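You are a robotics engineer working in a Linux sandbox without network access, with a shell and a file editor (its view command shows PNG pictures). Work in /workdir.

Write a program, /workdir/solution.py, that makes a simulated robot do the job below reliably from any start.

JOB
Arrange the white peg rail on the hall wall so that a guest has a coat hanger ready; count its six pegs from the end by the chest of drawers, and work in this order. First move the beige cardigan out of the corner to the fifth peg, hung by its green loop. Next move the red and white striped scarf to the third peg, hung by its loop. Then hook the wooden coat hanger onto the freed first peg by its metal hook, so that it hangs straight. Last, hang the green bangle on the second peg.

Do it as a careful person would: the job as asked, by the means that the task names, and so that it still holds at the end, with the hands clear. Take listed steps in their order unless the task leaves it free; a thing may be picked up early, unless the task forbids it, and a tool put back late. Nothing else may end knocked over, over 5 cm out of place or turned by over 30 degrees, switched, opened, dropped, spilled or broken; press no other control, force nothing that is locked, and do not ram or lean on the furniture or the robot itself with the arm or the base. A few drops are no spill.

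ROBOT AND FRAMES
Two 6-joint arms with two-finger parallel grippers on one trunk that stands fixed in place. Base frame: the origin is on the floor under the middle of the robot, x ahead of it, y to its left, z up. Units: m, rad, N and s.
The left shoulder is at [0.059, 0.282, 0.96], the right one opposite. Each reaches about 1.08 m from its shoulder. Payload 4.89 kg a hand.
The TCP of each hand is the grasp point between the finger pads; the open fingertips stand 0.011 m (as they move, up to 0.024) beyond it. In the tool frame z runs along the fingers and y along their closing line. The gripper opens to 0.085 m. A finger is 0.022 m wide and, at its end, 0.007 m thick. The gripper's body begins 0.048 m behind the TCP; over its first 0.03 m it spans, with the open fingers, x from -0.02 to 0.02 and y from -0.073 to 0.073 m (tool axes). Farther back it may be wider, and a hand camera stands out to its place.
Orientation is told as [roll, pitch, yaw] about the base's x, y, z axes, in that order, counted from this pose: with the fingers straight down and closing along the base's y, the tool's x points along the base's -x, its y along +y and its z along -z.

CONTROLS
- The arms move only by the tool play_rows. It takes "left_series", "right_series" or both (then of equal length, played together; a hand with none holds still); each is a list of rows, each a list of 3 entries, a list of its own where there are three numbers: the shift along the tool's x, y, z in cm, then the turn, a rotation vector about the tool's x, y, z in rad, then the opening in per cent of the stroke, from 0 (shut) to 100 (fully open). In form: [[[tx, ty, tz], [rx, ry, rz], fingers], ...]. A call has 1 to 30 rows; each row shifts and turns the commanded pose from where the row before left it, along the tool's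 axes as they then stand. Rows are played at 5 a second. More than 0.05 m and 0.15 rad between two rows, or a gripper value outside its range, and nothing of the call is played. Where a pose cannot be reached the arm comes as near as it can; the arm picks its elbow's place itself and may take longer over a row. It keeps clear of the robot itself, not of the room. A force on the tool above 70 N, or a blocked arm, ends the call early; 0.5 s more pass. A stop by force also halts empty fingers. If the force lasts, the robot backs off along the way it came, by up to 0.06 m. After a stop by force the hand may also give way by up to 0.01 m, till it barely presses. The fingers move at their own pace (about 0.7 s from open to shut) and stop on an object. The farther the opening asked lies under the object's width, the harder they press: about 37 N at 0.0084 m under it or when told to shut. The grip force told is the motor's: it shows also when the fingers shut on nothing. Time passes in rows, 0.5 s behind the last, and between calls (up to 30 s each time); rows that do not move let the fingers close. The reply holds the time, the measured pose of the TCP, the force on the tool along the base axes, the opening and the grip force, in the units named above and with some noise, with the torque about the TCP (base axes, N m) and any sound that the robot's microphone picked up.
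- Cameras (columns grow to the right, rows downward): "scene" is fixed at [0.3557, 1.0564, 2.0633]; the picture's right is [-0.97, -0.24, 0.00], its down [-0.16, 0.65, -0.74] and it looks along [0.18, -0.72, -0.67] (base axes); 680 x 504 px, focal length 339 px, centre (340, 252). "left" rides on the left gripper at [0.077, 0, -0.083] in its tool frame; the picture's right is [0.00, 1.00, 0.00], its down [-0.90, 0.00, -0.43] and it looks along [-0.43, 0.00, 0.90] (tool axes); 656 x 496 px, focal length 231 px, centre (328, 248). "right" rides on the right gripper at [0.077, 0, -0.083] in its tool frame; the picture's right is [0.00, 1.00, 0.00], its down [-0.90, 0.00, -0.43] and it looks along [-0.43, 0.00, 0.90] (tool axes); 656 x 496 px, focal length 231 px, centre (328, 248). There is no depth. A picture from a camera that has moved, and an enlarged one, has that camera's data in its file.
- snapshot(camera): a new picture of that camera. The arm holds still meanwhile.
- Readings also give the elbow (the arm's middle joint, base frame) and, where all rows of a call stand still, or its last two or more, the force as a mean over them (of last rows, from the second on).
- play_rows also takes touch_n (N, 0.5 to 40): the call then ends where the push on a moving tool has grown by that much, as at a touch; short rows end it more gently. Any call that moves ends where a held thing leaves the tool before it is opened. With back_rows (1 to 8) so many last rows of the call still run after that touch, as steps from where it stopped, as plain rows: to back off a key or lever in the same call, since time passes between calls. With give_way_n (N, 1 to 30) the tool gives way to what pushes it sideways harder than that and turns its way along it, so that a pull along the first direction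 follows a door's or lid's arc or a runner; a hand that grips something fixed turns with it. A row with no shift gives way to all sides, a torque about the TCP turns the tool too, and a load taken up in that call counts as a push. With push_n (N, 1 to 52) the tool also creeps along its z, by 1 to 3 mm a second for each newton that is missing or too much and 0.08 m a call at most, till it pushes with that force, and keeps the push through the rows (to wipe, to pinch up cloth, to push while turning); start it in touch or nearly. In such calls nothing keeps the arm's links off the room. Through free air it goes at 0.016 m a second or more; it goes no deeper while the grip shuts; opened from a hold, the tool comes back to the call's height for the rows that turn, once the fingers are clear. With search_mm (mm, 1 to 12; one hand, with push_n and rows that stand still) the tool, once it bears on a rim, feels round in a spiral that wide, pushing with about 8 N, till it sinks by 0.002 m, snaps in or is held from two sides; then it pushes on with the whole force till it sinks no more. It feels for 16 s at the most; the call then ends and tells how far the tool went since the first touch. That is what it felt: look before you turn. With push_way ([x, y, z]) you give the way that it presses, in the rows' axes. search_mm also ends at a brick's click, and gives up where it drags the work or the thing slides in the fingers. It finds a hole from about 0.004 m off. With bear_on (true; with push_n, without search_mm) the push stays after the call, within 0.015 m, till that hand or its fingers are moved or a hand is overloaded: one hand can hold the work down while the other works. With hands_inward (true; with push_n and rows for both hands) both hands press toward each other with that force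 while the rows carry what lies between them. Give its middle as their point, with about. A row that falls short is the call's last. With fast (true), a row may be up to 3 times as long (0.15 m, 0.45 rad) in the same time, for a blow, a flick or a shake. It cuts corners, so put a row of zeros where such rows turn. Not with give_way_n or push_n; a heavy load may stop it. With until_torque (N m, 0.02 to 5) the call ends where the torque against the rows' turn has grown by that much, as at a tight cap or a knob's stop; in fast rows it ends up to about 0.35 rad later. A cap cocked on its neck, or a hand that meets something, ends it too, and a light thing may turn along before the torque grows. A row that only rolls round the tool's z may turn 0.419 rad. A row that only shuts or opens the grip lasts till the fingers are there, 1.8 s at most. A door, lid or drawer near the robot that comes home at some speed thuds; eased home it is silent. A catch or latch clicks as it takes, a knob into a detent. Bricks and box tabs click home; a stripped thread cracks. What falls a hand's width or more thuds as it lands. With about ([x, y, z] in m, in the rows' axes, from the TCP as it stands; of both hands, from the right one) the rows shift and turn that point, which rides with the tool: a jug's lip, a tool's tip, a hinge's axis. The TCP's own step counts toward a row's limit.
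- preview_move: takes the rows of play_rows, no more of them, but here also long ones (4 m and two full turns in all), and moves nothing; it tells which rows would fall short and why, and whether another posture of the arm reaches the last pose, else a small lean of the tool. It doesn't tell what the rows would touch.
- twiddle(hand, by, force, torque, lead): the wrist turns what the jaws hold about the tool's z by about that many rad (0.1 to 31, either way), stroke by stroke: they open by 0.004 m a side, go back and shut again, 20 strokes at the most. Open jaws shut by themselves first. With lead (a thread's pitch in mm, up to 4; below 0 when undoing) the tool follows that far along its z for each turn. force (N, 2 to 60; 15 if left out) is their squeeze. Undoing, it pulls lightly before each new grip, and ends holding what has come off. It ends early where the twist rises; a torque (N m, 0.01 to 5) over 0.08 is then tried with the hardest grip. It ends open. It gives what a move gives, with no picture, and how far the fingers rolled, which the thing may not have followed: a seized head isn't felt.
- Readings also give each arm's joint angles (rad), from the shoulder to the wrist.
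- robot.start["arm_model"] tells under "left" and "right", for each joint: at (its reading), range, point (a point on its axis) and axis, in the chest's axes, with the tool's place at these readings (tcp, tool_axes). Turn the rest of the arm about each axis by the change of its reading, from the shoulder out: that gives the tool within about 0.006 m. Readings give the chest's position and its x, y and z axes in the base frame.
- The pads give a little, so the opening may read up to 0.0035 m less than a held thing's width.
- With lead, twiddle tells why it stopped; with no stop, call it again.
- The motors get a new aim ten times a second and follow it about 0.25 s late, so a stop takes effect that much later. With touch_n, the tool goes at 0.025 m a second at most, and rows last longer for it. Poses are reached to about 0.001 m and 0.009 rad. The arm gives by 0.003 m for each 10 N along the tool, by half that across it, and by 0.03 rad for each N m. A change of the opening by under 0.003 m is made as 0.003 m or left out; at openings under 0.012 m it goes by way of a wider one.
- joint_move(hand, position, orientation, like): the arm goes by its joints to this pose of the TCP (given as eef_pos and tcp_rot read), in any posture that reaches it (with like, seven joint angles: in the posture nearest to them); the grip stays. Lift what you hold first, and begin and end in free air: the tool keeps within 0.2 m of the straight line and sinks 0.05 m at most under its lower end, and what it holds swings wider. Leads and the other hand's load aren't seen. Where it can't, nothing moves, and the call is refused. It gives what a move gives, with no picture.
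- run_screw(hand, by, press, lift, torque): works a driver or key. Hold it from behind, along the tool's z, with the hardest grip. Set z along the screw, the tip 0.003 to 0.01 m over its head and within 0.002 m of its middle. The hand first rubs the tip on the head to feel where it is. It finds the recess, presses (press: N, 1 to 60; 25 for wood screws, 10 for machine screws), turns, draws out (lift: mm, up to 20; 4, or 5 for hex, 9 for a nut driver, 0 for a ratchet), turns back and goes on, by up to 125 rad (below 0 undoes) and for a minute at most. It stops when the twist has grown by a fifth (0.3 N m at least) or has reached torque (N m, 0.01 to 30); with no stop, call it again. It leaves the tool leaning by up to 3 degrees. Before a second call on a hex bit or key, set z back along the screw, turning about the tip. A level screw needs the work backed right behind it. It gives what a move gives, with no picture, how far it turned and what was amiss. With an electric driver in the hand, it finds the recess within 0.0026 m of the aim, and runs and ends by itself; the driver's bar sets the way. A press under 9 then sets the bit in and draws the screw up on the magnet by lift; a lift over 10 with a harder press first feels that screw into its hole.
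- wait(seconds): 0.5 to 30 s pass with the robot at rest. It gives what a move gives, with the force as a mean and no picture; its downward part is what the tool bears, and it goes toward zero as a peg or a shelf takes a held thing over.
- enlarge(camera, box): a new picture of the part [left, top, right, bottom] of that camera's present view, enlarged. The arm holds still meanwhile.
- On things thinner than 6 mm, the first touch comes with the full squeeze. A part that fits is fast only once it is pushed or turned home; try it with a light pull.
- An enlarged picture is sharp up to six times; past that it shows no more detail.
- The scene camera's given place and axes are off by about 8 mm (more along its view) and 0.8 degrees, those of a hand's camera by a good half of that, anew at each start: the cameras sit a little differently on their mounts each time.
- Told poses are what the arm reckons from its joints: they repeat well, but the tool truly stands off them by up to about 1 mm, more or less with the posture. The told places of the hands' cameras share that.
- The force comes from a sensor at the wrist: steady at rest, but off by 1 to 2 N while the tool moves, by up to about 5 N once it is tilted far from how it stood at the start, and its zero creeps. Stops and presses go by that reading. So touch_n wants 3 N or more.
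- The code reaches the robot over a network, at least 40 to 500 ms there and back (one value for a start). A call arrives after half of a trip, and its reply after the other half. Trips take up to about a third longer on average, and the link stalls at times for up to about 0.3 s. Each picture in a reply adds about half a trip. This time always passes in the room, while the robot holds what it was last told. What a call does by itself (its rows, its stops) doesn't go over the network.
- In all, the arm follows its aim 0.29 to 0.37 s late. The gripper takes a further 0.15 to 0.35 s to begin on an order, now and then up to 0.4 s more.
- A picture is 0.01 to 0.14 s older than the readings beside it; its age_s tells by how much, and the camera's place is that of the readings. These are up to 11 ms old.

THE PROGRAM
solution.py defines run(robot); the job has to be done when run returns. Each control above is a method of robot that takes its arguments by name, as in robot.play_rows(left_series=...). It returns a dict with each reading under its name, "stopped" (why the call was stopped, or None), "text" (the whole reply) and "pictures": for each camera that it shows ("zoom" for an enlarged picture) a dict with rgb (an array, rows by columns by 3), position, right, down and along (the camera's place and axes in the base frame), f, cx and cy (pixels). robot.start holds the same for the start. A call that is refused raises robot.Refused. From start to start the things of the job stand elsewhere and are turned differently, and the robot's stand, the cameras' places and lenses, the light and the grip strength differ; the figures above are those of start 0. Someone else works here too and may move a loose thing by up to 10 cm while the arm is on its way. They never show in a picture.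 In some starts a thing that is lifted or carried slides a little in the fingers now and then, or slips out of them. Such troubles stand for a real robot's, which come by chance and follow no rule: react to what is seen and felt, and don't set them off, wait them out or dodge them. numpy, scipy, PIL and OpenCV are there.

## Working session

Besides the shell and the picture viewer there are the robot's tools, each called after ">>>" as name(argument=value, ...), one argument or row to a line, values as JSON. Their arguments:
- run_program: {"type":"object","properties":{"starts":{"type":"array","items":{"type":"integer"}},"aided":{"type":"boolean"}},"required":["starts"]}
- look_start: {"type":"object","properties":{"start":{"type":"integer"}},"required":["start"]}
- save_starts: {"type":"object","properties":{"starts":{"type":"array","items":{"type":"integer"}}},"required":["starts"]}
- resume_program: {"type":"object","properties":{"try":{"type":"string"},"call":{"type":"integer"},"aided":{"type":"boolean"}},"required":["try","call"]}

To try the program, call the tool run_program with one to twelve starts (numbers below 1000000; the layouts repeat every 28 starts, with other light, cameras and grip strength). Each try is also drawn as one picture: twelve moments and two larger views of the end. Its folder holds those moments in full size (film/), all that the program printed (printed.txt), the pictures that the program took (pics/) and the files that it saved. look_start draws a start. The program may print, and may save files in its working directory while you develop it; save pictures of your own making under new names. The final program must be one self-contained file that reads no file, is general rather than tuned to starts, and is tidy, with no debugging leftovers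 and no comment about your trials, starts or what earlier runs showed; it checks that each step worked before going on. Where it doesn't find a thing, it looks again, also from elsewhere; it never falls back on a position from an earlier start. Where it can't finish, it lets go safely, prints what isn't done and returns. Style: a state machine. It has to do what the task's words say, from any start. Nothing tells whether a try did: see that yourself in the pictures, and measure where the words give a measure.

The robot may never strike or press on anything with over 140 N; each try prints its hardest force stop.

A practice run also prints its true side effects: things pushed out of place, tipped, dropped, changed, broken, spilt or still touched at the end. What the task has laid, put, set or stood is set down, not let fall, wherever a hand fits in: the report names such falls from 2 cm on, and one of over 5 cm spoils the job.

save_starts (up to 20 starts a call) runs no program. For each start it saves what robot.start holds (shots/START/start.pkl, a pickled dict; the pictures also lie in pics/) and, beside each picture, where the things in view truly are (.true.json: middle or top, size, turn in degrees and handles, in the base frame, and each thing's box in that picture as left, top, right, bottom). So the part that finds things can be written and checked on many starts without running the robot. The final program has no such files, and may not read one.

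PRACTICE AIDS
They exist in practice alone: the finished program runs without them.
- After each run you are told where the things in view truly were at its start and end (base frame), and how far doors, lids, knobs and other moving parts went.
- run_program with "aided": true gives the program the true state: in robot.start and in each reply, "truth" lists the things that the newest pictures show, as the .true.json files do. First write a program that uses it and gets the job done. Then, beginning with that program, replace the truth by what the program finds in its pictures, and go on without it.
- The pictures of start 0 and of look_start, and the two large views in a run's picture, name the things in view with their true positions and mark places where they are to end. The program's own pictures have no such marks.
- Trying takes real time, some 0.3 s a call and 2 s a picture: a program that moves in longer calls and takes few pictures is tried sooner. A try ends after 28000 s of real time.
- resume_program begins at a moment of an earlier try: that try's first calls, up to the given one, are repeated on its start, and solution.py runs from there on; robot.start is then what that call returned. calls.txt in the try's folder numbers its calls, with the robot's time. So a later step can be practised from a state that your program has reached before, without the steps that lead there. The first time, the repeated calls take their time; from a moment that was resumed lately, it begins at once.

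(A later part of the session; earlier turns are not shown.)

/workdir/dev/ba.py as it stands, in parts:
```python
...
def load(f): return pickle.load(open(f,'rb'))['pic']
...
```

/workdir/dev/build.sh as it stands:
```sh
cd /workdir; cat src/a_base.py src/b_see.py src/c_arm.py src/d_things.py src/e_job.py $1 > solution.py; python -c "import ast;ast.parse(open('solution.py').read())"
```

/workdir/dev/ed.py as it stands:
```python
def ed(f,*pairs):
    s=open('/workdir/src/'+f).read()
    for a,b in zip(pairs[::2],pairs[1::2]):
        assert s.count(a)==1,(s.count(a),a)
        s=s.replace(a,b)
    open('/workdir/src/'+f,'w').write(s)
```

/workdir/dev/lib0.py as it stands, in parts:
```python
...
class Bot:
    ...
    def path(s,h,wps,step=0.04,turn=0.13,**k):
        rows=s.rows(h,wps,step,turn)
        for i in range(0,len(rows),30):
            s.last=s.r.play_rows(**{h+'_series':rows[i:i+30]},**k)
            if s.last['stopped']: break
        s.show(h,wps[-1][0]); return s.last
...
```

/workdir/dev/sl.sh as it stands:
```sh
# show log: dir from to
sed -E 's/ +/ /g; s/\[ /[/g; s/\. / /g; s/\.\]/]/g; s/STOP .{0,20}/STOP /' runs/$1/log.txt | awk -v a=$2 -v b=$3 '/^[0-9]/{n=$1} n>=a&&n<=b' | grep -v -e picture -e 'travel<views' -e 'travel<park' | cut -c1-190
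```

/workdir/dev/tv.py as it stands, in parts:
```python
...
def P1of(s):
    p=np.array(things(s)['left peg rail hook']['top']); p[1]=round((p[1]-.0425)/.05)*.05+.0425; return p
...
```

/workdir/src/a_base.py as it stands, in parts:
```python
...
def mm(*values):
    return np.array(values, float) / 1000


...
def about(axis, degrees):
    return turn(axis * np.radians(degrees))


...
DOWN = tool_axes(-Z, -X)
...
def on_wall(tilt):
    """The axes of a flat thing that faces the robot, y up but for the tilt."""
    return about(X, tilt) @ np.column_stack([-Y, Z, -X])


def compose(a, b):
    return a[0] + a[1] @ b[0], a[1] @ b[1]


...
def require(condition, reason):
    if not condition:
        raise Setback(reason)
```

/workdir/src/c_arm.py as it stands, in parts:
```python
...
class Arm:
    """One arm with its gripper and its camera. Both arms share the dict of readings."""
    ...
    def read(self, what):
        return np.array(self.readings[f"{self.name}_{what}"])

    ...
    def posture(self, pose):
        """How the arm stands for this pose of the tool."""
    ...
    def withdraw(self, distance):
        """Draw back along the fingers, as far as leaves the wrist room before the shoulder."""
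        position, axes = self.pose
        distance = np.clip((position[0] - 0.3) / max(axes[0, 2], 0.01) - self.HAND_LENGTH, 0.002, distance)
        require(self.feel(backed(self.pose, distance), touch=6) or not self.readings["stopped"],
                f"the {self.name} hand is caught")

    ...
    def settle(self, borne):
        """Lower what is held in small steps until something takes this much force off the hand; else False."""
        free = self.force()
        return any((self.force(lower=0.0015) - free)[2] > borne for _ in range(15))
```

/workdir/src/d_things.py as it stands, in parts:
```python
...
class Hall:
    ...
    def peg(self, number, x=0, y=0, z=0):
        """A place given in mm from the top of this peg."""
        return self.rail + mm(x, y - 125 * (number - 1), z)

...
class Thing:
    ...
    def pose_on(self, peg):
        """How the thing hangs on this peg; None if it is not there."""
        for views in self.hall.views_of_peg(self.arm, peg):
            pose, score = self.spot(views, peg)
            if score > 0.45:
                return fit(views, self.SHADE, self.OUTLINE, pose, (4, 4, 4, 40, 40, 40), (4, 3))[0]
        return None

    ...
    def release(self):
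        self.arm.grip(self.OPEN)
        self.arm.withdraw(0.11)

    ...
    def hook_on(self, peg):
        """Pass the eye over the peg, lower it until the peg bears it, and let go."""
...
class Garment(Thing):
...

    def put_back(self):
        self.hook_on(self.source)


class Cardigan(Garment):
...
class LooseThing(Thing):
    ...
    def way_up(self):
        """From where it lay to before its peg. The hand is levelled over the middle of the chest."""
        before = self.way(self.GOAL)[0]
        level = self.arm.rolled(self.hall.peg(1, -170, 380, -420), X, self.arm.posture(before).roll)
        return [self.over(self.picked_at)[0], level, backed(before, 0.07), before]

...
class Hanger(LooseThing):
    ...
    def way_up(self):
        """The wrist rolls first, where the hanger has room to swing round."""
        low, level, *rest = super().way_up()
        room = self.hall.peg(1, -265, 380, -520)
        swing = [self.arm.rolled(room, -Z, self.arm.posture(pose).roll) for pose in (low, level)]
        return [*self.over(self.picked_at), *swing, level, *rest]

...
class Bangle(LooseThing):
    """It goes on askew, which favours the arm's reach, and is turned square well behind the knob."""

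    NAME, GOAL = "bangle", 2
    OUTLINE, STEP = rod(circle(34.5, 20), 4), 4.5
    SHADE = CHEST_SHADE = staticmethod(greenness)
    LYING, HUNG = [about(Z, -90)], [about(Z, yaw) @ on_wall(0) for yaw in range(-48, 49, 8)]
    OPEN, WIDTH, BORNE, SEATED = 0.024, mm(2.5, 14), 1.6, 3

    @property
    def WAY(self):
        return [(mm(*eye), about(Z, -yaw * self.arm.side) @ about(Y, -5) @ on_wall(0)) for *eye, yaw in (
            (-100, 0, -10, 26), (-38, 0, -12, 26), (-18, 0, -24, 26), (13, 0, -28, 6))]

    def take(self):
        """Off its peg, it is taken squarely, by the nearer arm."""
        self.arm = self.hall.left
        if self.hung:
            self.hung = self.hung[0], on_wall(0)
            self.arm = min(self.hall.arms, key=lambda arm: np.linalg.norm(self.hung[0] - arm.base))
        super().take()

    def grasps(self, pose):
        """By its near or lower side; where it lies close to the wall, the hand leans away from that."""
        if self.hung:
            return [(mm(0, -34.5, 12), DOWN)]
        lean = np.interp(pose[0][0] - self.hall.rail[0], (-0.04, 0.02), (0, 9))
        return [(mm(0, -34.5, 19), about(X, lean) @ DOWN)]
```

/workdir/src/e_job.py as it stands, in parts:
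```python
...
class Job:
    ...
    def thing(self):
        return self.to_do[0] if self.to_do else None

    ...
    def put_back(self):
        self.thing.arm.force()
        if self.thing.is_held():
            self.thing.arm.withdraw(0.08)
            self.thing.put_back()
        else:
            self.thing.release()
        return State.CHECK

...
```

```bash
cd /workdir && python - <<'E'
import sys; sys.path.insert(0,'dev')
from ed import ed
ed('d_things.py','if score > 0.45:','if score > self.LIKENESS:')
E
bash dev/sl.sh 042_start98 126 232; cat dev/m5.py | head -60
```

```text
126 311s l move<travel<hang [-177.9 -27 -103.2] F [-0.3 -3.1 0.7] op 9.6 | true [-163 -34.5 -69 ] 72.0 94 h105 
127 313s l move<travel<hang [-116.1 -120.6 -48.1] F [-1.3 -3.3 0.9] op 9.2 | true [-103 -129.5 -14 ] 70.0 95 h105 
 search measure_grasp<_m<hang 0.67 [-118.8 -121.5 -48.3] [84.9 0.3 66.8] 
 fit measure_grasp<_m<hang 0.55 [-116.4 -121.2 -48.6] [84.3 0.2 63.3] | true [-103 -129.5 -14 ] 70.0 95 h105
 slide [-0.7 -0.3 -0.4] [0 0 0] middle [-102.5 -128 -12.4] | true [-103 -129.5 -14 ] 70.0 95 h105
130 315s l move<hook_on<hang [-113.7 -116 -46.8] F [0.2 -2.8 0.9] op 9.2 | true [-101 -124.5 -13 ] 70.0 95 h105 
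131 319s l feel<thread<hook_on [-52.4 -117 -48.6] F [-1.1 -3.1 0.5] op 9.2 | true [-39 -125.5 -15 ] 70.0 95 h105 
132 321s l feel<hook_on<hang [-36.2 -117.9 -57.2] F [-0.4 -3.3 0.5] op 9.2 | true [-22 -127.5 -23 ] 69.0 94 h104 STOP ft hand): the force on the tool changed by as much 
133 323s l force<settle<hook_on [-36.6 -118 -57.7] F [-0.3 -2.9 0.9] op 9.2 | true [-23 -126.5 -24 ] 69.0 93 h105 
134 325s l force<settle [-37.6 -117.6 -58.3] F [2 -5.1 5 ] op 9.2 | true [-23 -126.5 -24 ] 68.0 92 h104 
135 327s l grip<release<hook_on [-37.6 -117.6 -58.3] F [0.2 -3.2 1.2] op 24.4 | true [-14 -123.5 -31 ] 66.0 88 h104 
136 332s l feel<withdraw<release [-135 -69.4 -68.1] F [-0.5 -3 1.2] op 24.4 | true [-14 -123.5 -31 ] 66.0 88 h104 
 search spot<pose_on<is_done 0.90 [-15.2 -120.4 -29.8] [90 0 -114] 
 fit pose_on<is_done<check 0.88 [-15.4 -120.6 -30.5] [87.3 -0.1 -110.4] | true [-14 -123.5 -31 ] 66.0 88 h104
142 344s l move<travel<watch [-279.3 80.9 -19.9] F [-0.4 -2.3 1.1] op 24.4 | true [-14 -123.5 -31 ] 66.0 88 h104 
143 348s r move<travel<unhook [-96.9 -121.2 -64.7] F [-2.6 -3.4 0 ] op 24.4 | true [-14 -123.5 -31 ] 66.0 88 h104 
144 352s r feel<unhook<take [-26.8 -119.9 -65.1] F [-2.8 -2.9 0 ] op 24.4 | true [-14 -123.5 -31 ] 66.0 88 h104 
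145 354s r grip<grip<unhook [-27.2 -121.3 -63 ] F [-2.2 -5 3.7] op 10.0 | true [-10 -122.5 -30 ] 80.0 87 h105 
146 356s r feel<unhook<take [-26.8 -118.8 -60.6] F [-2.8 -3.3 -0.7] op 9.6 | true [-10 -118.5 -28 ] 83.0 89 h105 
147 363s r feel<thread<unhook [-26 -128.5 -60 ] F [-2.4 -2.8 -1.2] op 9.6 | true [-14 -122.5 -26 ] 114.0 95 h106 
148 365s r feel<thread<unhook [-46.4 -128.1 -48.4] F [-2.3 -2.9 -1.4] op 9.6 | true [-35 -121.5 -15 ] 114.0 95 h105 
149 368s r feel<thread<unhook [-108.9 -128.7 -45.8] F [-2.5 -3.1 -1.5] op 9.6 | true [-97 -122.5 -12 ] 115.0 95 h106 
 search measure_grasp<_m<hang 0.66 [-103.5 -126.1 -45.3] [84.9 -0.3 113.3] 
 fit measure_grasp<_m<hang 0.60 [-103.9 -125.1 -46.6] [85.6 -0.4 109.1] | true [-97 -122.5 -12 ] 115.0 95 h106
 slide [1 -1.3 6 ] [0.7 -7.2 -0.3] middle [-95 -122.2 -11.3] | true [-97 -122.5 -12 ] 115.0 95 h106
152 371s r move<hook_on<hang [-112.6 -132.5 -45.9] F [-2.2 -2.7 -1.9] op 9.6 | true [-102 -124.5 -12 ] 122.0 95 h106 
153 375s r feel<thread<hook_on [-51.6 -132.9 -46.9] F [-2.2 -2.5 -1.8] op 9.6 | true [-41 -125.5 -13 ] 122.0 96 h106 
154 377s r feel<hook_on<hang [-35.5 -131.7 -56.2] F [-2.1 -2.1 1.2] op 9.6 | true [-26 -123.5 -22 ] 124.0 96 h106 STOP ght hand): the force on the tool changed by as muc 
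155 379s r feel<hook_on<hang [-32.1 -131.5 -56.4] F [-1.4 -1.2 1.1] op 9.6 | true [-22 -124.5 -22 ] 120.0 96 h105 STOP ght hand): the force on the tool changed by as muc 
156 381s r force<settle<hook_on [-33.1 -130.9 -56.9] F [0.1 -1.3 1.8] op 9.6 | true [-22 -123.5 -23 ] 119.0 95 h105 
157 383s r force<settle [-32.9 -130.8 -57.4] F [-0.3 0.1 3.7] op 10.0 | true [-22 -123.5 -24 ] 118.0 95 h105 
158 385s r grip<release<hook_on [-32.6 -130.6 -57.7] F [-2.2 -2.9 -1.6] op 23.6 | true [-15 -126.5 -31 ] 107.0 88 h104 
159 390s r feel<withdraw<release [-128.3 -186.9 -69.7] F [-1.9 -2.7 -1.6] op 23.6 | true [-15 -126.5 -31 ] 106.0 88 h104 
 search spot<pose_on<is_done 0.85 [-19.2 -128.4 -31.8] [90 0 -74] 
 fit pose_on<is_done<check 0.85 [-18 -128 -30.7] [87.4 0.3 -71.9] | true [-15 -126.5 -31 ] 106.0 88 h104
165 402s l move<travel<watch [-280.4 80.5 -21.1] F [-0.7 -2.6 0.6] op 24.4 | true [-15 -126.5 -31 ] 106.0 88 h104 
166 406s r move<travel<unhook [-99.1 -127.5 -65 ] F [-2.8 -3.2 -0.2] op 23.6 | true [-15 -126.5 -31 ] 106.0 88 h104 
167 410s r feel<unhook<take [-30.5 -127.6 -64.7] F [-2.9 -3.5 -0.3] op 23.6 | true [-15 -126.5 -31 ] 106.0 88 h104 
168 412s r grip<grip<unhook [-31.3 -127.4 -63 ] F [-2 -2.6 4.2] op 10.0 | true [-15 -126.5 -31 ] 105.0 87 h104 
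169 414s r feel<unhook<take [-29.6 -128.4 -60.1] F [-2.6 -3.4 -0.5] op 9.6 | true [-14 -128.5 -28 ] 106.0 89 h104 
170 421s r feel<thread<unhook [-26.1 -127.5 -60.4] F [-1.9 -1.5 -0.4] op 9.6 | true [-15 -121.5 -27 ] 135.0 94 h104 
171 423s r feel<thread<unhook [-46.3 -128.4 -47.7] F [-2.4 -2.8 -1.7] op 9.6 | true [-35 -122.5 -14 ] 134.0 94 h104 
172 426s r feel<thread<unhook [-108.7 -129.1 -46.1] F [-2.4 -2.7 -1.2] op 9.6 | true [-97 -123.5 -13 ] 134.0 94 h104 
 search measure_grasp<_m<hang 0.66 [-99.8 -129.2 -45.4] [85.4 1.7 136.9] 
 fit measure_grasp<_m<hang 0.51 [-97.6 -129.5 -45.1] [85.1 1.6 137 ] | true [-97 -123.5 -13 ] 134.0 94 h104
 slide [-5.3 0.1 9.9] [-0.3 21.1 0.2] middle [-92.2 -122.2 -9.8] | true [-97 -123.5 -13 ] 134.0 94 h104
175 430s r move<hook_on<hang [-119 -123.9 -46.6] F [-2.6 -3.7 -0.7] op 9.6 | true [-106 -123.5 -13 ] 114.0 94 h105 
176 434s r feel<thread<hook_on [-55.7 -123.4 -49.4] F [-3 -3.6 -0.3] op 9.6 | true [-43 -122.5 -16 ] 114.0 94 h104 
177 436s r feel<hook_on<hang [-40.9 -124.3 -56.7] F [-2.7 -4.2 1.5] op 9.6 | true [-28 -124.5 -23 ] 114.0 95 h104 STOP ght hand): the force on the tool changed by as muc 
178 438s r force<settle<hook_on [-41.7 -124.1 -56.6] F [-2.5 -4 3 ] op 9.6 | true [-29 -124.5 -23 ] 114.0 95 h105 
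179 440s r force<settle [-43 -124.7 -56.6] F [-1.9 -5.5 6.2] op 9.6 | true [-30 -124.5 -23 ] 114.0 95 h105 
180 442s r grip<release<hook_on [-42.9 -124.8 -56.5] F [-2.9 -3.5 0 ] op 23.6 | true [-34 -126.5 -24 ] 110.0 86 h104 
181 448s r feel<withdraw<release [-151.5 -132.4 -67.5] F [-2.3 -3.4 -0.5] op 23.6 | true [-34 -126.5 -24 ] 110.0 86 h104 
 search spot<pose_on<is_done 0.96 [-37.2 -128.4 -23.8] [90 0 -66] 
 fit pose_on<is_done<check 0.95 [-36.9 -128.8 -23.7] [86.7 0.1 -65.7] | true [-34 -126.5 -24 ] 110.0 86 h104
187 460s l move<travel<watch [-280.4 80.6 -20.2] F [-0.2 -2.9 0.1] op 24.4 | true [-34 -126.5 -24 ] 110.0 86 h104 
188 464s r move<travel<unhook [-118.9 -127.7 -57.8] F [-3.1 -3.5 0.4] op 23.6 | true [-34 -126.5 -24 ] 110.0 86 h104 
189 468s r feel<unhook<take [-48.4 -129.6 -58.1] F [-2.8 -3.2 0.1] op 23.6 | true [-34 -126.5 -24 ] 110.0 86 h104 
190 470s r grip<grip<unhook [-49.6 -128.8 -55.7] F [-3 -1.2 5 ] op 10.8 | true [-35 -127.5 -23 ] 110.0 87 h105 
191 472s r feel<unhook<take [-46.9 -129.4 -54.2] F [-2.7 -3.1 -0.3] op 10.8 | true [-33 -128.5 -22 ] 110.0 87 h105 
192 477s r feel<thread<unhook [-34 -128.2 -54.5] F [-3.4 -0.9 2.4] op 10.8 | true [-23 -123.5 -21 ] 134.0 92 h105 STOP ight hand): the force on the tool changed by as mu 
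193 483s r feel<thread<unhook [-47.5 -129.1 -54.9] F [-2.9 -0.1 6.5] op 10.8 | true [-33 -128.5 -23 ] 112.0 88 h105 
194 484s r feel<unhook<take [-47.2 -129.9 -53.8] F [-2.8 -2.2 0.7] op 10.8 | true [-33 -129.5 -22 ] 110.0 87 h105 
195 491s r feel<thread<unhook [-30.8 -127.1 -54.4] F [-3.6 0.1 1.3] op 10.8 | true [-21 -121.5 -21 ] 141.0 93 h105 
196 493s r feel<thread<unhook [-49.8 -129.5 -43.4] F [-2.4 -3 -1.2] op 10.8 | true [-40 -123.5 -10 ] 141.0 93 h105 
197 497s r feel<thread<unhook [-112 -127.8 -41.8] F [-2.3 -3.2 -1.3] op 10.8 | true [-102 -122.5 -9 ] 141.0 93 h105 
 search measure_grasp<_m<hang 0.79 [-104 -130.6 -41.3] [85.1 1.6 136.7] 
 fit measure_grasp<_m<hang 0.71 [-103.1 -133 -42.8] [87.3 1.5 138.1] | true [-102 -122.5 -9 ] 141.0 93 h105
 slide [-8.5 -1.5 5.6] [2.1 22.4 -0.2] middle [-96.9 -124.7 -7.8] | true [-102 -122.5 -9 ] 141.0 93 h105
200 501s r move<hook_on<hang [-114.7 -120.3 -46.1] F [-3 -3.5 -0.6] op 10.8 | true [-105 -120.5 -13 ] 121.0 95 h105 
201 505s r feel<thread<hook_on [-53.3 -119.9 -46.7] F [-2.9 -3.5 -0.6] op 10.4 | true [-43 -120.5 -13 ] 121.0 96 h105 
202 507s r feel<hook_on<hang [-34.3 -120.6 -56.7] F [-5.1 -2.1 3.3] op 10.4 | true [-24 -120.5 -23 ] 121.0 96 h105 
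203 509s r force<settle<hook_on [-32.4 -120.4 -58.4] F [-1.7 -1.3 2.9] op 10.4 | true [-22 -120.5 -25 ] 120.0 95 h105 
204 510s r force<settle [-32.2 -120 -59.4] F [-1.3 -1.5 3.7] op 10.8 | true [-22 -120.5 -26 ] 119.0 95 h106 
205 512s r force<settle [-32.3 -120.6 -60.3] F [-1.2 -2.2 5.1] op 10.8 | true [-21 -120.5 -27 ] 118.0 94 h105 
206 514s r grip<release<hook_on [-32 -120.6 -60.5] F [-2.8 -3.2 0.1] op 24.4 | true [-13 -126.5 -31 ] 107.0 88 h104 
207 520s r feel<withdraw<release [-141.5 -126.4 -75 ] F [-2.2 -3.1 -0.1] op 24.4 | true [-13 -126.5 -31 ] 107.0 88 h104 
 search spot<pose_on<is_done 0.86 [-17.2 -128.4 -31.8] [90 0 -74] 
 fit pose_on<is_done<check 0.86 [-15.7 -128.2 -30.8] [87.5 0.4 -72.4] | true [-13 -126.5 -31 ] 107.0 88 h104
213 532s l move<travel<watch [-279.6 80.6 -21.1] F [-0.2 -2.4 0.3] op 24.4 | true [-13 -126.5 -31 ] 107.0 88 h104 
214 536s r move<travel<unhook [-97.8 -128.1 -65.2] F [-2.9 -3.3 0.5] op 24.4 | true [-13 -126.5 -31 ] 107.0 88 h104 
215 540s r feel<unhook<take [-26.9 -128.2 -65.7] F [-2.5 -3.3 -0.1] op 24.4 | true [-13 -126.5 -31 ] 107.0 88 h104 
216 542s r grip<grip<unhook [-27.4 -127.8 -64.1] F [-2 -2 3.5] op 10.0 | true [-10 -126.5 -31 ] 94.0 87 h105 
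217 543s r feel<unhook<take [-26.9 -129.1 -59.6] F [-2.4 -2.8 -0.1] op 9.6 | true [-10 -128.5 -27 ] 94.0 88 h105 
218 550s r feel<thread<unhook [-27 -129.1 -59.5] F [-2.3 -2.6 -1.4] op 9.6 | true [-15 -123.5 -26 ] 125.0 94 h105 
219 552s r feel<thread<unhook [-46 -128 -47.8] F [-2.2 -2.6 -1.4] op 9.6 | true [-34 -122.5 -14 ] 125.0 94 h105 
220 556s r feel<thread<unhook [-108.7 -127.8 -46.3] F [-2 -2.8 -1.5] op 9.6 | true [-97 -122.5 -12 ] 125.0 95 h105 
 search measure_grasp<_m<hang 0.63 [-101.6 -128.8 -45.8] [84.9 0.6 121.7] 
 fit measure_grasp<_m<hang 0.60 [-101.3 -127.6 -46.8] [85.1 0.9 121.1] | true [-97 -122.5 -12 ] 125.0 95 h105
 slide [-3 -1.2 6.7] [0.2 5.4 -0.3] middle [-93.9 -122.4 -11.5] | true [-97 -122.5 -12 ] 125.0 95 h105
223 559s r move<hook_on<hang [-115.7 -127.9 -46.1] F [-2.1 -2.6 -0.7] op 9.6 | true [-103 -124.5 -12 ] 120.0 94 h105 
224 562s r feel<thread<hook_on [-54.2 -128.4 -47.5] F [-2.7 -2.6 -1.1] op 9.6 | true [-42 -124.5 -14 ] 120.0 95 h105 
225 565s r feel<hook_on<hang [-35.6 -127.5 -56.4] F [-3.4 -2.1 1.4] op 9.6 | true [-24 -123.5 -22 ] 121.0 95 h105 STOP ght hand): the force on the tool changed by as muc 
226 570s r feel<hook_on<hang [-3.4 -123.5 -64.1] F [-2.6 -2.7 -0.4] op 9.6 | true [10 -123.5 -30 ] 99.0 94 h105 
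227 572s r force<settle<hook_on [-3.5 -123.4 -64.2] F [-2.6 -3.4 -0.5] op 9.6 | true [10 -123.5 -31 ] 99.0 94 h105 
228 574s r force<settle [-3.5 -123.3 -65.6] F [-2.7 -3.1 -0.3] op 9.6 | true [10 -123.5 -32 ] 99.0 94 h105 
229 576s r force<settle [-3.5 -123.3 -66.1] F [-2.2 -3.6 2.4] op 9.6 | true [10 -124.5 -32 ] 99.0 94 h105 
230 577s r grip<release<hook_on [-3.8 -123.7 -67 ] F [-2 -3.1 -0.1] op 23.6 | true [9 -125.5 -34 ] 88.0 84 h105 
231 583s r feel<withdraw<release [-113 -124.3 -75.8] F [-2.4 -3 0 ] op 23.6 | true [9 -125.5 -34 ] 88.0 84 h105 

def run(robot):
    rd=dict(robot.start); a=Arm(robot,'left',rd); a.asked=0; P=np.array([.796,.0175,1.563])
    T=lambda w:print(w,np.round((a.pose[0]-P)*1000).tolist(),np.round(a.read('force'),1).tolist(),round(a.opening*1000),[(np.round((np.array(t['centre'])-P)*1000).tolist(),t['yaw'],t['tilt']) for t in rd['truth'] if t['name']=='bangle'],(rd['stopped'] or '')[:60])
    g=compose(inverse((P+mm(-98,1.5,-11),np.eye(3))),a.pose); R=about(Z,YAW-26)@about(Y,PITCH)@about(X,ROLL)@about(Z,26)
    for e in ((-100,0,-10),(-38,0,-12),(-16,0,-24),(DEEP,0,-27)): a.feel(compose((P+mm(*e),R),g))
    T('in'); a.settle(1.6); T('settled')
    for o in (.014,.019,.024):
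        a.grip(o); T('open')
        if np.linalg.norm(a.read('force'))>15: break
    a.withdraw(.11); T('out')
```

```bash
cd /workdir && cat dev/dry.py | head -70
```

```text
# kinematic dry run over all layouts
exec(open('/workdir/dev/tv.py').read()); exec(open('/workdir/src/e_job.py').read())
import collections; EXT=[]
W=collections.defaultdict(lambda:[(999,0),(999,0),(0,0),(0,0),(0,0)])
def who():
    f=sys._getframe(2); o=[]
    while f and f.f_code.co_name!='run':
        if f.f_code.co_name not in('play','follow','move','travel','feel','thread'): o.append(f.f_code.co_name)
        f=f.f_back
    return o[0]
class Fake:
    class Refused(Exception): pass
    def __init__(s,L):
        st=pickle.load(open(f'/workdir/shots/{L}/start.pkl','rb')); s.start={k:v for k,v in st.items() if k!='pictures'}; s.r=dict(s.start); s.L=L; s.t=0
    def play_rows(s,left_series=None,right_series=None,**o):
        n='left' if left_series else 'right'; a=Arm(s,n,s.r); p,R=a.pose; rows=left_series or right_series; assert len(rows)<=30
        w=W[(job.thing.NAME if job.thing else 'all',n,who())]; zr=a.posture((p,R)).zero_roll
        for sh,ro,g in rows:
            assert np.linalg.norm(sh)<5 and np.linalg.norm(ro)<.15
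            p=p+R@np.array(sh)/100; R=R@turn(ro); P=a.posture((p,R))
            x,y,_=p-.242*R[:,2]-a.base; az=np.arctan2(y,x)+a.side*np.arcsin(min(1,.134/np.hypot(x,y)))
            sing=np.degrees(np.arccos(abs(np.array([-np.sin(az),np.cos(az),0])@R[:,2])))
            w[0]=min(w[0],(round(sing),s.L)); w[1]=min(w[1],(round(1000*np.hypot(x,y)),s.L)); w[2]=max(w[2],(round(P.stretch*1000),s.L)); w[3]=max(w[3],(round(abs(np.degrees(P.roll))),s.L))
            if job.thing and job.thing.GOAL==1 and n=='left' and g==0 and p[2]>P1[2]-.65 and who()=='hang':
                q=placed(job.thing.OUTLINE,compose((p,R),inverse(job.thing.grasp)))[:,:3]-P1; EXT.append([s.L/1000,p[2]-P1[2],q[:,0].max(),q[:,1].min(),q[:,2].min() if R[0,2]>.05 else 0,np.hypot(*(q+P1-a.base)[:,:2].T).min()])
            w[4]=max(w[4],(round(np.degrees(np.arccos(min(1,zr@P.zero_roll)))),s.L)); zr=P.zero_roll
        s.t+=.2*len(rows)+.9
        s.r.update({n+'_eef_pos':p,n+'_tcp_rot':Rotation.from_matrix(R@DOWN.T).as_euler('xyz'),n+'_opening':g*.00085 or job.thing.WIDTH.mean(),'stopped':None}); return dict(s.r)
Arm.picture=lambda s:None; View=lambda *a:None; mount_of=lambda v:(UNMOVED,1); rail_in=lambda v:(P1,1)
Arm.settle=lambda s,b:True
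def search(v,sh,o,poses,shifts,b):
    if who()!='find': return poses[len(poses)//2],1
    t=things(L)['wooden hanger' if job.thing.GOAL==1 else 'bangle']
    return (compose((np.array(t['centre']),about(Z,t['yaw'])),(mm(0,86.5,0),np.eye(3))) if job.thing.GOAL==1 else (np.array(t['centre']),poses[0][1])),1
fit=lambda v,sh,o,pose,*a:(pose,1)
def spot(s,v,peg): return (s.hall.peg(peg,-27 if s.GOAL==5 else 31 if s.GOAL==1 else 12 if s.GOAL==2 and job.visits[State.TAKE,s]>1 else -14,0,-28),on_wall(0) if s.GOAL<3 else np.eye(3)),1 if peg=={5:6,3:1}.get(s.GOAL) else .8
Thing.spot=spot
_v=Hall.views_of_peg; Hall.views_of_peg=lambda s,*a:list(_v(s,*a))
_c=Hall.views_of_chest; Hall.views_of_chest=lambda s,*a:list(_c(s,*a))
if len(sys.argv)>1: Hall.views_of_peg,Hall.views_of_chest=_v,_c
import warnings; warnings.simplefilter('ignore')
for L in range(28):
    P1=P1of(L); job=Job(Fake(L)); job.run()
print('singular margin, radius, stretch, roll, wrist step (value,layout)')
for k,w in W.items(): print(*k,*w)
print(np.min(EXT,0)*1000,np.max(EXT,0)*1000)
EXT=np.array(EXT)*1000; print(EXT[EXT[:,5].argsort()[:4]],EXT[(-EXT[:,2]).argsort()[:2]])
```

```bash
cd /workdir && cat > dev/k1.py <<'E'
exec(open('/workdir/dev/tv.py').read())
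st=pickle.load(open('/workdir/shots/0/start.pkl','rb'))
A=[Arm(None,n,st) for n in('left','right')]
def S(a,P1,eye,yaw,g):
    R=about(Z,-yaw*a.side)@about(Y,-5)@on_wall(0)
    return round(1000*(a.posture(compose((P1+mm(0,-125,0)+mm(*eye),R),(mm(0,-34.5,g),DOWN))).stretch-a.MAX_STRETCH))
for L in sorted(range(28),key=lambda L:tuple(P1of(L)[:2])):
    P=P1of(L)
    if P[0]<.8: continue
    print(L,P[:2].round(3),'L',[S(A[0],P,e,y,19) for e,y in (((-38,0,-12),26),((-18,0,-24),26),((-18,0,-21),26),((-18,0,-21),20),((13,0,-28),6),((13,0,-28),26))],'R',[S(A[1],P,e,y,14) for e,y in (((-22,0,-15),6),((-12,0,-17),6),((13,0,-28),6),((13,0,-28),0))], 'near', 'lr'[int(np.linalg.norm(P+mm(0,-125,0)-A[1].base)<np.linalg.norm(P+mm(0,-125,0)-A[0].base))])
E
python dev/k1.py; for t in 82 87 92; do grep -B2 -A2 'hook_on<hang.*STOP' runs/042_start$t/log.txt | tail -5 | sed -E 's/ +/ /g' | cut -c1-150; done
```

```text
4 [0.8 0.1] L [-64, -57, -55, -51, -12, -37] R [-58, -52, -41, -29] near r
12 [0.8 0.1] L [-86, -78, -77, -74, -38, -57] R [-32, -27, -16, -2] near l
15 [0.8 0.1] L [-86, -78, -77, -74, -38, -57] R [-32, -27, -16, -2] near l
20 [0.8 0.1] L [-86, -78, -77, -74, -38, -57] R [-32, -27, -16, -2] near l
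9 [0.8 0.2] L [-104, -97, -95, -94, -61, -75] R [-4, 1, 12, 27] near l
18 [0.8 0.2] L [-104, -97, -95, -94, -61, -75] R [-4, 1, 12, 27] near l
14 [0.9 0. ] L [-6, 2, 4, 9, 50, 23] R [-45, -39, -26, -15] near r
107 281s l move<hook_on<hang [-113.3 -116.4 -46.3] F [-2.8 -1.4 -0.2] op 9.6 | true [-101. -125.5 -12. ] 12.0 96 h81 
108 284s l feel<thread<hook_on [ -51.6 -116.6 -48.2] F [-2.7 -1.6 0. ] op 9.6 | true [ -40. -125.5 -13. ] 13.0 96 h81 
109 287s l feel<hook_on<hang [ -36.3 -117.3 -57.3] F [-3. -2.9 1.8] op 9.6 | true [ -24. -126.5 -22. ] 14.0 96 h81 STOP stopped in row 5 (left hand): 
110 292s l feel<hook_on<hang [ -3.7 -120.4 -66.2] F [-2.7 -0.3 0.8] op 9.6 | true [ 12. -124.5 -31. ] 41.0 94 h81 
111 294s l force<settle<hook_on [ -3.7 -120.5 -66.1] F [-2.7 -0.3 0.8] op 9.6 | true [ 12. -124.5 -31. ] 41.0 94 h81 
154 375s l move<hook_on<hang [-112.1 -118.9 -46.4] F [-1.1 1.2 -0.2] op 9.0 | true [-100. -126.5 -12. ] -123.0 98 h104 
155 379s l feel<thread<hook_on [ -50.6 -118.2 -48.8] F [-1.2 1.4 -0.3] op 9.0 | true [ -39. -125.5 -14. ] -123.0 99 h104 
156 381s l feel<hook_on<hang [ -33.9 -119.3 -57. ] F [-1.6 -0.5 2.5] op 9.0 | true [ -22. -126.5 -22. ] -123.0 98 h104 STOP stopped in row 5 (left han
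157 386s l feel<hook_on<hang [ 0. -121.7 -65.2] F [-0.6 0.5 -1.3] op 9.0 | true [ 14. -124.5 -31. ] -102.0 98 h104 
158 388s l force<settle<hook_on [ -0.2 -121.9 -65.3] F [-0.5 0.4 -1.2] op 9.0 | true [ 14. -124.5 -31. ] -102.0 98 h104 
108 259s l move<hook_on<hang [-114.6 -119.2 -45.5] F [ 2.6 1.5 -0.3] op 9.6 | true [-100. -124.5 -12. ] 68.0 96 h105 
109 263s l feel<thread<hook_on [ -53.8 -120.7 -48. ] F [ 2.5 1.2 -0.1] op 9.6 | true [ -39. -126.5 -14. ] 68.0 96 h105 
110 265s l feel<hook_on<hang [ -38.9 -119.9 -55.2] F [2.7 1.1 2.7] op 9.6 | true [ -24. -125.5 -21. ] 68.0 96 h105 STOP stopped in row 5 (left hand): 
111 270s l feel<hook_on<hang [ -3.3 -125.8 -65.5] F [1.8 1.4 0.9] op 9.3 | true [ 13. -125.5 -32. ] 87.0 95 h105 
112 272s l force<settle<hook_on [ -3.4 -125.7 -65.3] F [1.6 1.3 1.3] op 9.6 | true [ 13. -125.5 -32. ] 87.0 95 h105 
```

```bash
cd /workdir && python - <<'E'
import sys; sys.path.insert(0,'dev')
from ed import ed
ed('d_things.py',
'''        return [(mm(*eye), about(Z, -yaw * self.arm.side) @ about(Y, -5) @ on_wall(0)) for *eye, yaw in (
            (-100, 0, -10, 26), (-38, 0, -12, 26), (-18, 0, -24, 26), (13, 0, -28, 6))]

    def take(self):
        """Off its peg, it is taken squarely, by the nearer arm."""
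''',
'''        lead_in = self.ALONG_PEG if self.hung else self.OVER_KNOB
        return [(mm(*eye), about(Z, -yaw * self.arm.side) @ about(Y, -5) @ on_wall(0))
                for *eye, yaw in (*lead_in, self.HOME)]

    def take(self):
        """If it already hangs, too close to the knob, the nearer arm takes it squarely to move it along the peg."""
''',
'''    OPEN, WIDTH, BORNE, SEATED = 0.024, mm(2.5, 14), 1.6, 3
''','''    OPEN, WIDTH, BORNE, SEATED = 0.024, mm(2.5, 14), 1.6, 3
    OVER_KNOB = (-100, 0, -10, 26), (-38, 0, -11, 26), (-16, 0, -20, 26)
    ALONG_PEG = (-20, 0, -16, 6), (-10, 0, -19, 6)
    HOME = 13, 0, -28, 6
''',
'''        return [(mm(0, -34.5, 19), about(X, lean) @ DOWN)]
''','''        return [(mm(0, -34.5, 19), about(X, lean) @ DOWN)]

    def put_back(self):
        if not self.hung:
            return super().put_back()
        require(self.arm.settle(self.BORNE), "the peg does not bear it")
        return self.release()
''',
'''    def put_back(self):
        self.hook_on(self.source)
''','''    def put_back(self):
        self.arm.withdraw(0.08)
        self.hook_on(self.source)
''',
'''    def put_back(self):
        way = self.way_up()
''','''    def put_back(self):
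        self.arm.withdraw(0.08)
        way = self.way_up()
''')
ed('e_job.py','''            self.thing.arm.withdraw(0.08)
''','')
E
python dev/dry.py | cut -c1-150 | grep -e Not -e bangle; bash dev/build.sh dev/log.py
```

```text
bangle left views_of_chest (53, 5) (261, 5) (751, 18) (51, 25) (9, 27)
bangle right watch (49, 0) (197, 0) (623, 18) (13, 26) (4, 27)
bangle left pick (80, 5) (257, 3) (741, 18) (128, 11) (4, 13)
bangle left grip (59, 3) (297, 3) (821, 14) (126, 11) (0, 27)
bangle left hang (36, 5) (232, 3) (768, 14) (126, 11) (8, 22)
bangle left hook_on (65, 0) (428, 5) (821, 14) (94, 21) (0, 27)
bangle left withdraw (60, 0) (459, 5) (817, 14) (95, 21) (0, 27)
bangle right park (49, 0) (197, 0) (606, 14) (11, 26) (4, 27)
bangle left views_of_peg (61, 0) (273, 5) (783, 14) (89, 21) (4, 26)
bangle left watch (69, 4) (245, 0) (713, 14) (6, 27) (4, 27)
bangle right unhook (53, 0) (214, 0) (787, 14) (90, 27) (1, 27)
bangle right grip (61, 0) (570, 0) (792, 14) (90, 27) (0, 27)
bangle right hook_on (69, 0) (552, 0) (792, 14) (89, 14) (0, 27)
bangle right withdraw (66, 0) (489, 0) (788, 14) (89, 14) (0, 27)
bangle left park (70, 0) (217, 0) (630, 14) (5, 27) (3, 27)
bangle right views_of_peg (67, 14) (287, 0) (714, 14) (83, 14) (3, 27)
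bangle left unhook (52, 3) (389, 5) (783, 20) (92, 25) (1, 25)
```

>>> run_program(
  starts=[98,126,154,42,105,109],
  aided=true,
)

```text
start 98: the program ran to its end; ended at 497 s after 211 calls; force stops 0; side effects: bangle tipped; picture: runs/043_start98/film.png
truly, at the start (base frame, m): cardigan middle [0.851, -0.61, 1.118], turned 86.0 degrees; fifth peg rail hook top [0.896, -0.457, 1.563], turned -90.0 degrees; scarf middle [0.883, 0.032, 1.116], turned -90.0 degrees; third peg rail hook top [0.896, -0.207, 1.563], turned -90.0 degrees; wooden hanger middle [0.583, 0.406, 0.807], turned 94.0 degrees; left peg rail hook top [0.896, 0.043, 1.563], turned -90.0 degrees; bangle middle [0.785, 0.499, 0.806], turned 46.0 degrees; second peg rail hook top [0.896, -0.082, 1.563], turned -90.0 degrees
truly, at the end (base frame, m): cardigan middle [0.855, -0.482, 1.115], turned 89.0 degrees; fifth peg rail hook top [0.896, -0.457, 1.563], turned -90.0 degrees; scarf middle [0.889, -0.215, 1.114], turned -95.0 degrees; third peg rail hook top [0.896, -0.207, 1.563], turned -90.0 degrees; wooden hanger middle [0.922, 0.041, 1.446], turned -89.0 degrees; left peg rail hook top [0.896, 0.043, 1.563], turned -90.0 degrees; bangle middle [0.911, -0.082, 1.529], turned 102.0 degrees; second peg rail hook top [0.896, -0.082, 1.563], turned -90.0 degrees
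TAKE bangle: it is no longer where it lay
HANG bangle: the left arm did not get through: stopped in row 10 (left hand): the held thing left the tool; the commanded pose is now the measured one
HANG bangle: the left arm did not get through: stopped in row 7 (left hand): the held thing left the tool; the commanded pose is now the measured one

start 126: the program ran to its end; ended at 302 s after 148 calls; force stops 0; side effects: none; picture: runs/043_start126/film.png
truly, at the start (base frame, m): cardigan middle [0.851, -0.61, 1.118], turned 86.0 degrees; fifth peg rail hook top [0.896, -0.457, 1.563], turned -90.0 degrees; scarf middle [0.883, 0.032, 1.116], turned -90.0 degrees; third peg rail hook top [0.896, -0.207, 1.563], turned -90.0 degrees; wooden hanger middle [0.583, 0.406, 0.807], turned 94.0 degrees; left peg rail hook top [0.896, 0.043, 1.563], turned -90.0 degrees; bangle middle [0.785, 0.499, 0.806], turned 46.0 degrees; second peg rail hook top [0.896, -0.082, 1.563], turned -90.0 degrees
truly, at the end (base frame, m): cardigan middle [0.852, -0.482, 1.115], turned 86.0 degrees; fifth peg rail hook top [0.896, -0.457, 1.563], turned -90.0 degrees; scarf middle [0.881, -0.213, 1.116], turned -91.0 degrees; third peg rail hook top [0.896, -0.207, 1.563], turned -90.0 degrees; wooden hanger middle [0.919, 0.042, 1.446], turned -91.0 degrees; left peg rail hook top [0.896, 0.043, 1.563], turned -90.0 degrees; bangle middle [0.898, -0.083, 1.53], turned 89.0 degrees; second peg rail hook top [0.896, -0.082, 1.563], turned -90.0 degrees
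truly, parts that move: hall chest top right drawer slides from 0 (shut) to 320 (open) mm: 0 at the start, 0 to 0 on the way, 0 at the end; hall chest middle right drawer slides from 0 (shut) to 320 (open) mm: 0 at the start, 0 to 0 on the way, 0 at the end

start 154: the program ran to its end; ended at 386 s after 176 calls; force stops 0; side effects: none; picture: runs/043_start154/film.png
truly, at the start (base frame, m): cardigan middle [0.851, -0.61, 1.118], turned 86.0 degrees; fifth peg rail hook top [0.896, -0.457, 1.563], turned -90.0 degrees; scarf middle [0.883, 0.032, 1.116], turned -90.0 degrees; third peg rail hook top [0.896, -0.207, 1.563], turned -90.0 degrees; wooden hanger middle [0.583, 0.406, 0.807], turned 94.0 degrees; left peg rail hook top [0.896, 0.043, 1.563], turned -90.0 degrees; bangle middle [0.785, 0.499, 0.806], turned 46.0 degrees; second peg rail hook top [0.896, -0.082, 1.563], turned -90.0 degrees
truly, at the end (base frame, m): cardigan middle [0.857, -0.482, 1.117], turned 92.0 degrees; fifth peg rail hook top [0.896, -0.457, 1.563], turned -90.0 degrees; scarf middle [0.883, -0.216, 1.116], turned -93.0 degrees; third peg rail hook top [0.896, -0.207, 1.563], turned -90.0 degrees; wooden hanger middle [0.891, 0.041, 1.45], turned -86.0 degrees; left peg rail hook top [0.896, 0.043, 1.563], turned -90.0 degrees; bangle middle [0.911, -0.084, 1.528], turned 63.0 degrees; second peg rail hook top [0.896, -0.082, 1.563], turned -90.0 degrees
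truly, parts that move: hall chest top right drawer slides from 0 (shut) to 320 (open) mm: 0 at the start, 0 to 0 on the way, 0 at the end; hall chest middle right drawer slides from 0 (shut) to 320 (open) mm: 0 at the start, 0 to 0 on the way, 0 at the end
HANG bangle: the left arm did not get through: stopped in row 6 (left hand): the held thing left the tool; the commanded pose is now the measured one

start 42: the program ran to its end; ended at 351 s after 151 calls; force stops 0; side effects: none; picture: runs/043_start42/film.png
truly, at the start (base frame, m): cardigan middle [0.851, -0.61, 1.118], turned 86.0 degrees; fifth peg rail hook top [0.896, -0.457, 1.563], turned -90.0 degrees; scarf middle [0.883, 0.032, 1.116], turned -90.0 degrees; third peg rail hook top [0.896, -0.207, 1.563], turned -90.0 degrees; wooden hanger middle [0.583, 0.406, 0.807], turned 94.0 degrees; left peg rail hook top [0.896, 0.043, 1.563], turned -90.0 degrees; bangle middle [0.785, 0.499, 0.806], turned 46.0 degrees; second peg rail hook top [0.896, -0.082, 1.563], turned -90.0 degrees
truly, at the end (base frame, m): cardigan middle [0.852, -0.481, 1.112], turned 86.0 degrees; fifth peg rail hook top [0.896, -0.457, 1.563], turned -90.0 degrees; scarf middle [0.882, -0.216, 1.116], turned -90.0 degrees; third peg rail hook top [0.896, -0.207, 1.563], turned -90.0 degrees; wooden hanger middle [0.929, 0.042, 1.446], turned -92.0 degrees; left peg rail hook top [0.896, 0.043, 1.563], turned -90.0 degrees; bangle middle [0.899, -0.082, 1.529], turned -17.0 degrees; second peg rail hook top [0.896, -0.082, 1.563], turned -90.0 degrees

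start 105: the program ran to its end; ended at 337 s after 137 calls; force stops 0; side effects: none; picture: runs/043_start105/film.png
truly, at the start (base frame, m): cardigan middle [0.751, -0.51, 1.118], turned 86.0 degrees; fifth peg rail hook top [0.796, -0.357, 1.563], turned -90.0 degrees; scarf middle [0.783, 0.132, 1.116], turned -90.0 degrees; third peg rail hook top [0.796, -0.107, 1.563], turned -90.0 degrees; wooden hanger middle [0.455, 0.568, 0.807], turned -94.0 degrees; left peg rail hook top [0.796, 0.143, 1.563], turned -90.0 degrees; bangle middle [0.797, 0.534, 0.806], turned 100.0 degrees; second peg rail hook top [0.796, 0.018, 1.563], turned -90.0 degrees
truly, at the end (base frame, m): cardigan middle [0.755, -0.383, 1.117], turned 89.0 degrees; fifth peg rail hook top [0.796, -0.357, 1.563], turned -90.0 degrees; scarf middle [0.781, -0.11, 1.116], turned -90.0 degrees; third peg rail hook top [0.796, -0.107, 1.563], turned -90.0 degrees; wooden hanger middle [0.82, 0.142, 1.446], turned -90.0 degrees; left peg rail hook top [0.796, 0.143, 1.563], turned -90.0 degrees; bangle middle [0.82, 0.017, 1.528], turned 92.0 degrees; second peg rail hook top [0.796, 0.018, 1.563], turned -90.0 degrees
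truly, parts that move: hall chest top right drawer slides from 0 (shut) to 320 (open) mm: 0 at the start, 0 to 0 on the way, 0 at the end; hall chest middle right drawer slides from 0 (shut) to 320 (open) mm: 0 at the start, 0 to 0 on the way, 0 at the end; erase key slides from 0 (shut) to 4 (open) mm: -0 at the start, -0 to -0 on the way, -0 at the end; play key slides from 0 (shut) to 4 (open) mm: -0 at the start, -0 to -0 on the way, -0 at the end; speaker key slides from 0 (shut) to 4 (open) mm: -0 at the start, -0 to -0 on the way, -0 at the end

start 109: the program ran to its end; ended at 327 s after 138 calls; force stops 0; side effects: none; picture: runs/043_start109/film.png
truly, at the start (base frame, m): cardigan middle [0.701, -0.46, 1.118], turned 86.0 degrees; fifth peg rail hook top [0.746, -0.307, 1.563], turned -90.0 degrees; scarf middle [0.733, 0.182, 1.116], turned -90.0 degrees; third peg rail hook top [0.746, -0.057, 1.563], turned -90.0 degrees; wooden hanger middle [0.413, 0.612, 0.807], turned 91.0 degrees; left peg rail hook top [0.746, 0.193, 1.563], turned -90.0 degrees; bangle middle [0.697, 0.428, 0.806], turned 86.0 degrees; second peg rail hook top [0.746, 0.068, 1.563], turned -90.0 degrees
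truly, at the end (base frame, m): cardigan middle [0.702, -0.331, 1.115], turned 86.0 degrees; fifth peg rail hook top [0.746, -0.307, 1.563], turned -90.0 degrees; scarf middle [0.729, -0.066, 1.116], turned -89.0 degrees; third peg rail hook top [0.746, -0.057, 1.563], turned -90.0 degrees; wooden hanger middle [0.77, 0.191, 1.446], turned -90.0 degrees; left peg rail hook top [0.746, 0.193, 1.563], turned -90.0 degrees; bangle middle [0.76, 0.068, 1.528], turned 82.0 degrees; second peg rail hook top [0.746, 0.068, 1.563], turned -90.0 degrees
```

```bash
cd /workdir && python dev/sm.py 043; bash dev/sl.sh 043_start98 170 200 | cut -c1-150
```

```text
043_start105 R1,1,0 .86 (-23,-0,-28) G65.6 S7/7N .75 (-15,5,-31) .98 (-14,-0,-27) G58.8 S6/4N .97 (-13,5,-28) f.86 p.49 G37.7 m.52 slide[2,1,2 7,-6,-1]e[2,0,2] S8/4N .81 (26,-1,-28 t0.2 h236) f.97 p.93 G8.8 m.68 slide[0,-1,-1 -5,1,-1]e[-1,1,0] S2/5N .86 (24,-1,-34 y4) .75 .97 .79 (27,-0,-29 t0.2 ])
043_start109 R-2,2,0 .89 (-26,-0,-27) G64.1 S8/9N .78 (-17,4,-32) .97 (-14,1,-27) G58.9 S4/7N .97 (-15,4,-27) f.81 p.61 G37.3 m.48 slide[2,-1,1 -1,-1,0]e[1,-0,1] S9/6N .77 (29,6,-28 t-2.4 h249) f.76 p.92 G8.8 m.59 slide[-0,-2,-0 1,2,-0]e[0,1,1] S3/3N .90 (12,2,-33 y-8) .78 .96 .75 (27,6,-28 t-2.3 ])
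043_start126 R-2,1,0 .82 (-26,-0,-28) G64.1 S9/5N .75 (-15,2,-32) .98 (-16,-1,-28) G58.0 S9/4N .99 (-16,1,-29) f.89 p.68 G37.1 m.54 slide[2,-1,2 -1,-1,1]e[3,-0,-0] S9/4N .83 (26,1,-29 t-0.7 h240) f.98 p.92 G9.4 m.68 slide[0,-2,-0 0,0,0]e[1,1,-0] S5/2N .87 (3,-1,-32 y7) .75 .98 .81 (27,1,-29 t-0.8 -90.3])
043_start154 R-1,0,1 .71 (-27,-1,-27) G63.9 S0/8N .64 (-20,4,-30) .98 (-15,-2,-28) G58.0 S4/4N .98 (-16,-0,-28) f.87 p.61 G37.5 m.49 slide[1,-0,3 1,-4,-1]e[4,1,1] S2/3N .74 (-3,-1,-25 t0.2 h234) f.98 p.92 G9.7 STOP@102:move<travel<hang .23 .20 .20 f.98 p.92 G6.9 m.63 slide[-3,1,-0 0,0,0]e[-0,-1,3] S2/5N .88 (-19,0,-29 y-23) G8.7 m.60 slide[5,-2,-2 0,-17,-0]e[-0,0,1] S2/3N .85 (13,-3,-33 y7) .62 .98 .74 (-5,-1,-25 t-0.2 -85.7])
043_start42 R0,-0,-0 .74 (-27,-0,-27) G64.0 S10/5N .67 (-12,2,-37) .98 (-14,-1,-29) G58.0 S9/4N .98 (-14,1,-29) f.85 p.64 G37.2 m.48 slide[3,-2,-3 -4,-3,-0]e[3,-0,-1] S9/4N .85 (36,1,-30 t0.1 h235) f.98 p.93 G9.7 m.66 slide[-0,-1,-4 3,2,-0]e[0,1,-1] S8/4N .87 (5,0,-34 y-1) .67 .98 .83 (37,1,-30 t-0.0 -91.8])
043_start98 R-0,1,-1 .77 (-28,-0,-28) G64.0 STOP@22:feel<hook_on<hang S1/6N .73 (-16,3,-32) .97 (-14,-0,-29) G58.0 S8/4N .98 (-16,0,-30) f.86 p.62 G37.2 m.54 slide[1,1,2 5,-4,-1]e[4,2,2] S7/4N .80 (26,-1,-29 t1.1 h239) f.98 p.24 f.79 p.94 G9.6 STOP@116:move<travel<hang .22 .19 .20 f.83 p.93 G4.8 STOP@138:move<travel<hang .22 .19 .22 f.85 p.93 G7.2 m.64 slide[-2,-2,0 1,0,-0]e[1,1,0] S3/2N .87 (-16,1,-30 y-24) G7.2 m.57 slide[4,-1,-4 5,-22,-0]e[1,1,1] S1/2N .86 (13,-1,-34 y13) .71 .96 .82 (28,-2,-29 t0.8 -87.6])
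170 412s l grip<release<hook_on [-35.3 -114.8 -56.8] F [-0.5 -3.2 1 ] op 24.0 | true [-15 -125.5 -30 ] 60.0 101 h101 
171 417s l feel<withdraw<release [-134 -66.7 -68.2] F [-0.6 -3.6 1.4] op 24.0 | true [-14 -126.5 -30 ] 61.0 100 h101 
 search spot<pose_on<is_done 0.87 [-15.5 -124.4 -29.8] [90 0 -114] 
 fit pose_on<is_done<check 0.86 [-16 -123.6 -29.8] [80.7 -0.4 -113.7] | true [-14 -126.5 -30 ] 61.0 100 h101
177 429s l move<travel<watch [-280.6 81.2 -19.6] F [0 -3 0.5] op 24.0 | true [-14 -126.5 -30 ] 61.0 100 h101 
178 434s r move<travel<unhook [-96.4 -124.3 -65.3] F [-2.5 -3.1 -0.1] op 24.4 | true [-14 -126.5 -30 ] 61.0 100 h101 
179 438s r feel<unhook<take [-27 -123.3 -64 ] F [-2.9 -3.1 0 ] op 24.4 | true [-14 -126.5 -30 ] 61.0 100 h101 
180 439s r grip<grip<unhook [-27.6 -124.7 -61.6] F [-1.6 -5.2 5 ] op 7.2 | true [-18 -126.5 -29 ] 69.0 93 h101 
181 441s r feel<unhook<take [-27.3 -122.2 -59.7] F [-1.1 -3.8 1.7] op 6.8 | true [-18 -123.5 -28 ] 70.0 92 h101 
182 443s r feel<thread<unhook [-19.6 -125.3 -54.7] F [-2.8 -3.1 -1.1] op 6.8 | true [-13 -125.5 -22 ] 79.0 86 h102 
183 445s r feel<thread<unhook [-29.3 -125.2 -52.6] F [-2.3 -3.3 -0.7] op 6.8 | true [-23 -125.5 -20 ] 79.0 86 h102 
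 search measure_grasp<_m<hang 0.57 [-35.7 -121.8 -53.1] [93.1 -1.2 81.1] 
 fit measure_grasp<_m<hang 0.56 [-33.4 -121.2 -53.5] [90 -0.5 74.3] | true [-23 -125.5 -20 ] 79.0 86 h102
 slide [4.4 -0.6 -3.8] [4.8 -21.7 -0.3] middle [-22 -124.8 -19 ] | true [-23 -125.5 -20 ] 79.0 86 h102
186 449s r move<hook_on<hang [-24.3 -127.8 -51.5] F [-2.9 -2.5 -1.7] op 6.8 | true [-21 -125.5 -18 ] 104.0 81 h101 
187 451s r feel<thread<hook_on [-13.8 -127.2 -53.2] F [-3 -2.8 -2.1] op 6.8 | true [-11 -124.5 -20 ] 104.0 81 h101 
188 453s r feel<hook_on<hang [8.4 -128.2 -62.8] F [-3.4 -3 -0.7] op 6.8 | true [12 -125.5 -30 ] 103.0 81 h101 
189 455s r force<settle<hook_on [8.5 -128.2 -62.9] F [-3.4 -2.9 -0.8] op 6.8 | true [12 -125.5 -30 ] 103.0 81 h101 
190 456s r force<settle [8.4 -128 -63.5] F [-2.7 -3 1.3] op 6.8 | true [11 -125.5 -30 ] 103.0 81 h101 
191 458s r grip<release<hook_on [8.1 -128.2 -64.2] F [-3 -2.5 -0.3] op 24.0 | true [15 -124.5 -34 ] 102.0 92 h105 
192 464s r feel<withdraw<release [-87.7 -178 -82 ] F [-2.4 -2.5 -1.3] op 24.0 | true [15 -124.5 -34 ] 102.0 92 h105 
 search spot<pose_on<is_done 0.86 [12.5 -126.4 -33.8] [90 0 -74] 
 fit pose_on<is_done<check 0.90 [12.7 -125.7 -34.3] [89.6 0.1 -76.6] | true [15 -124.5 -34 ] 102.0 92 h105
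```

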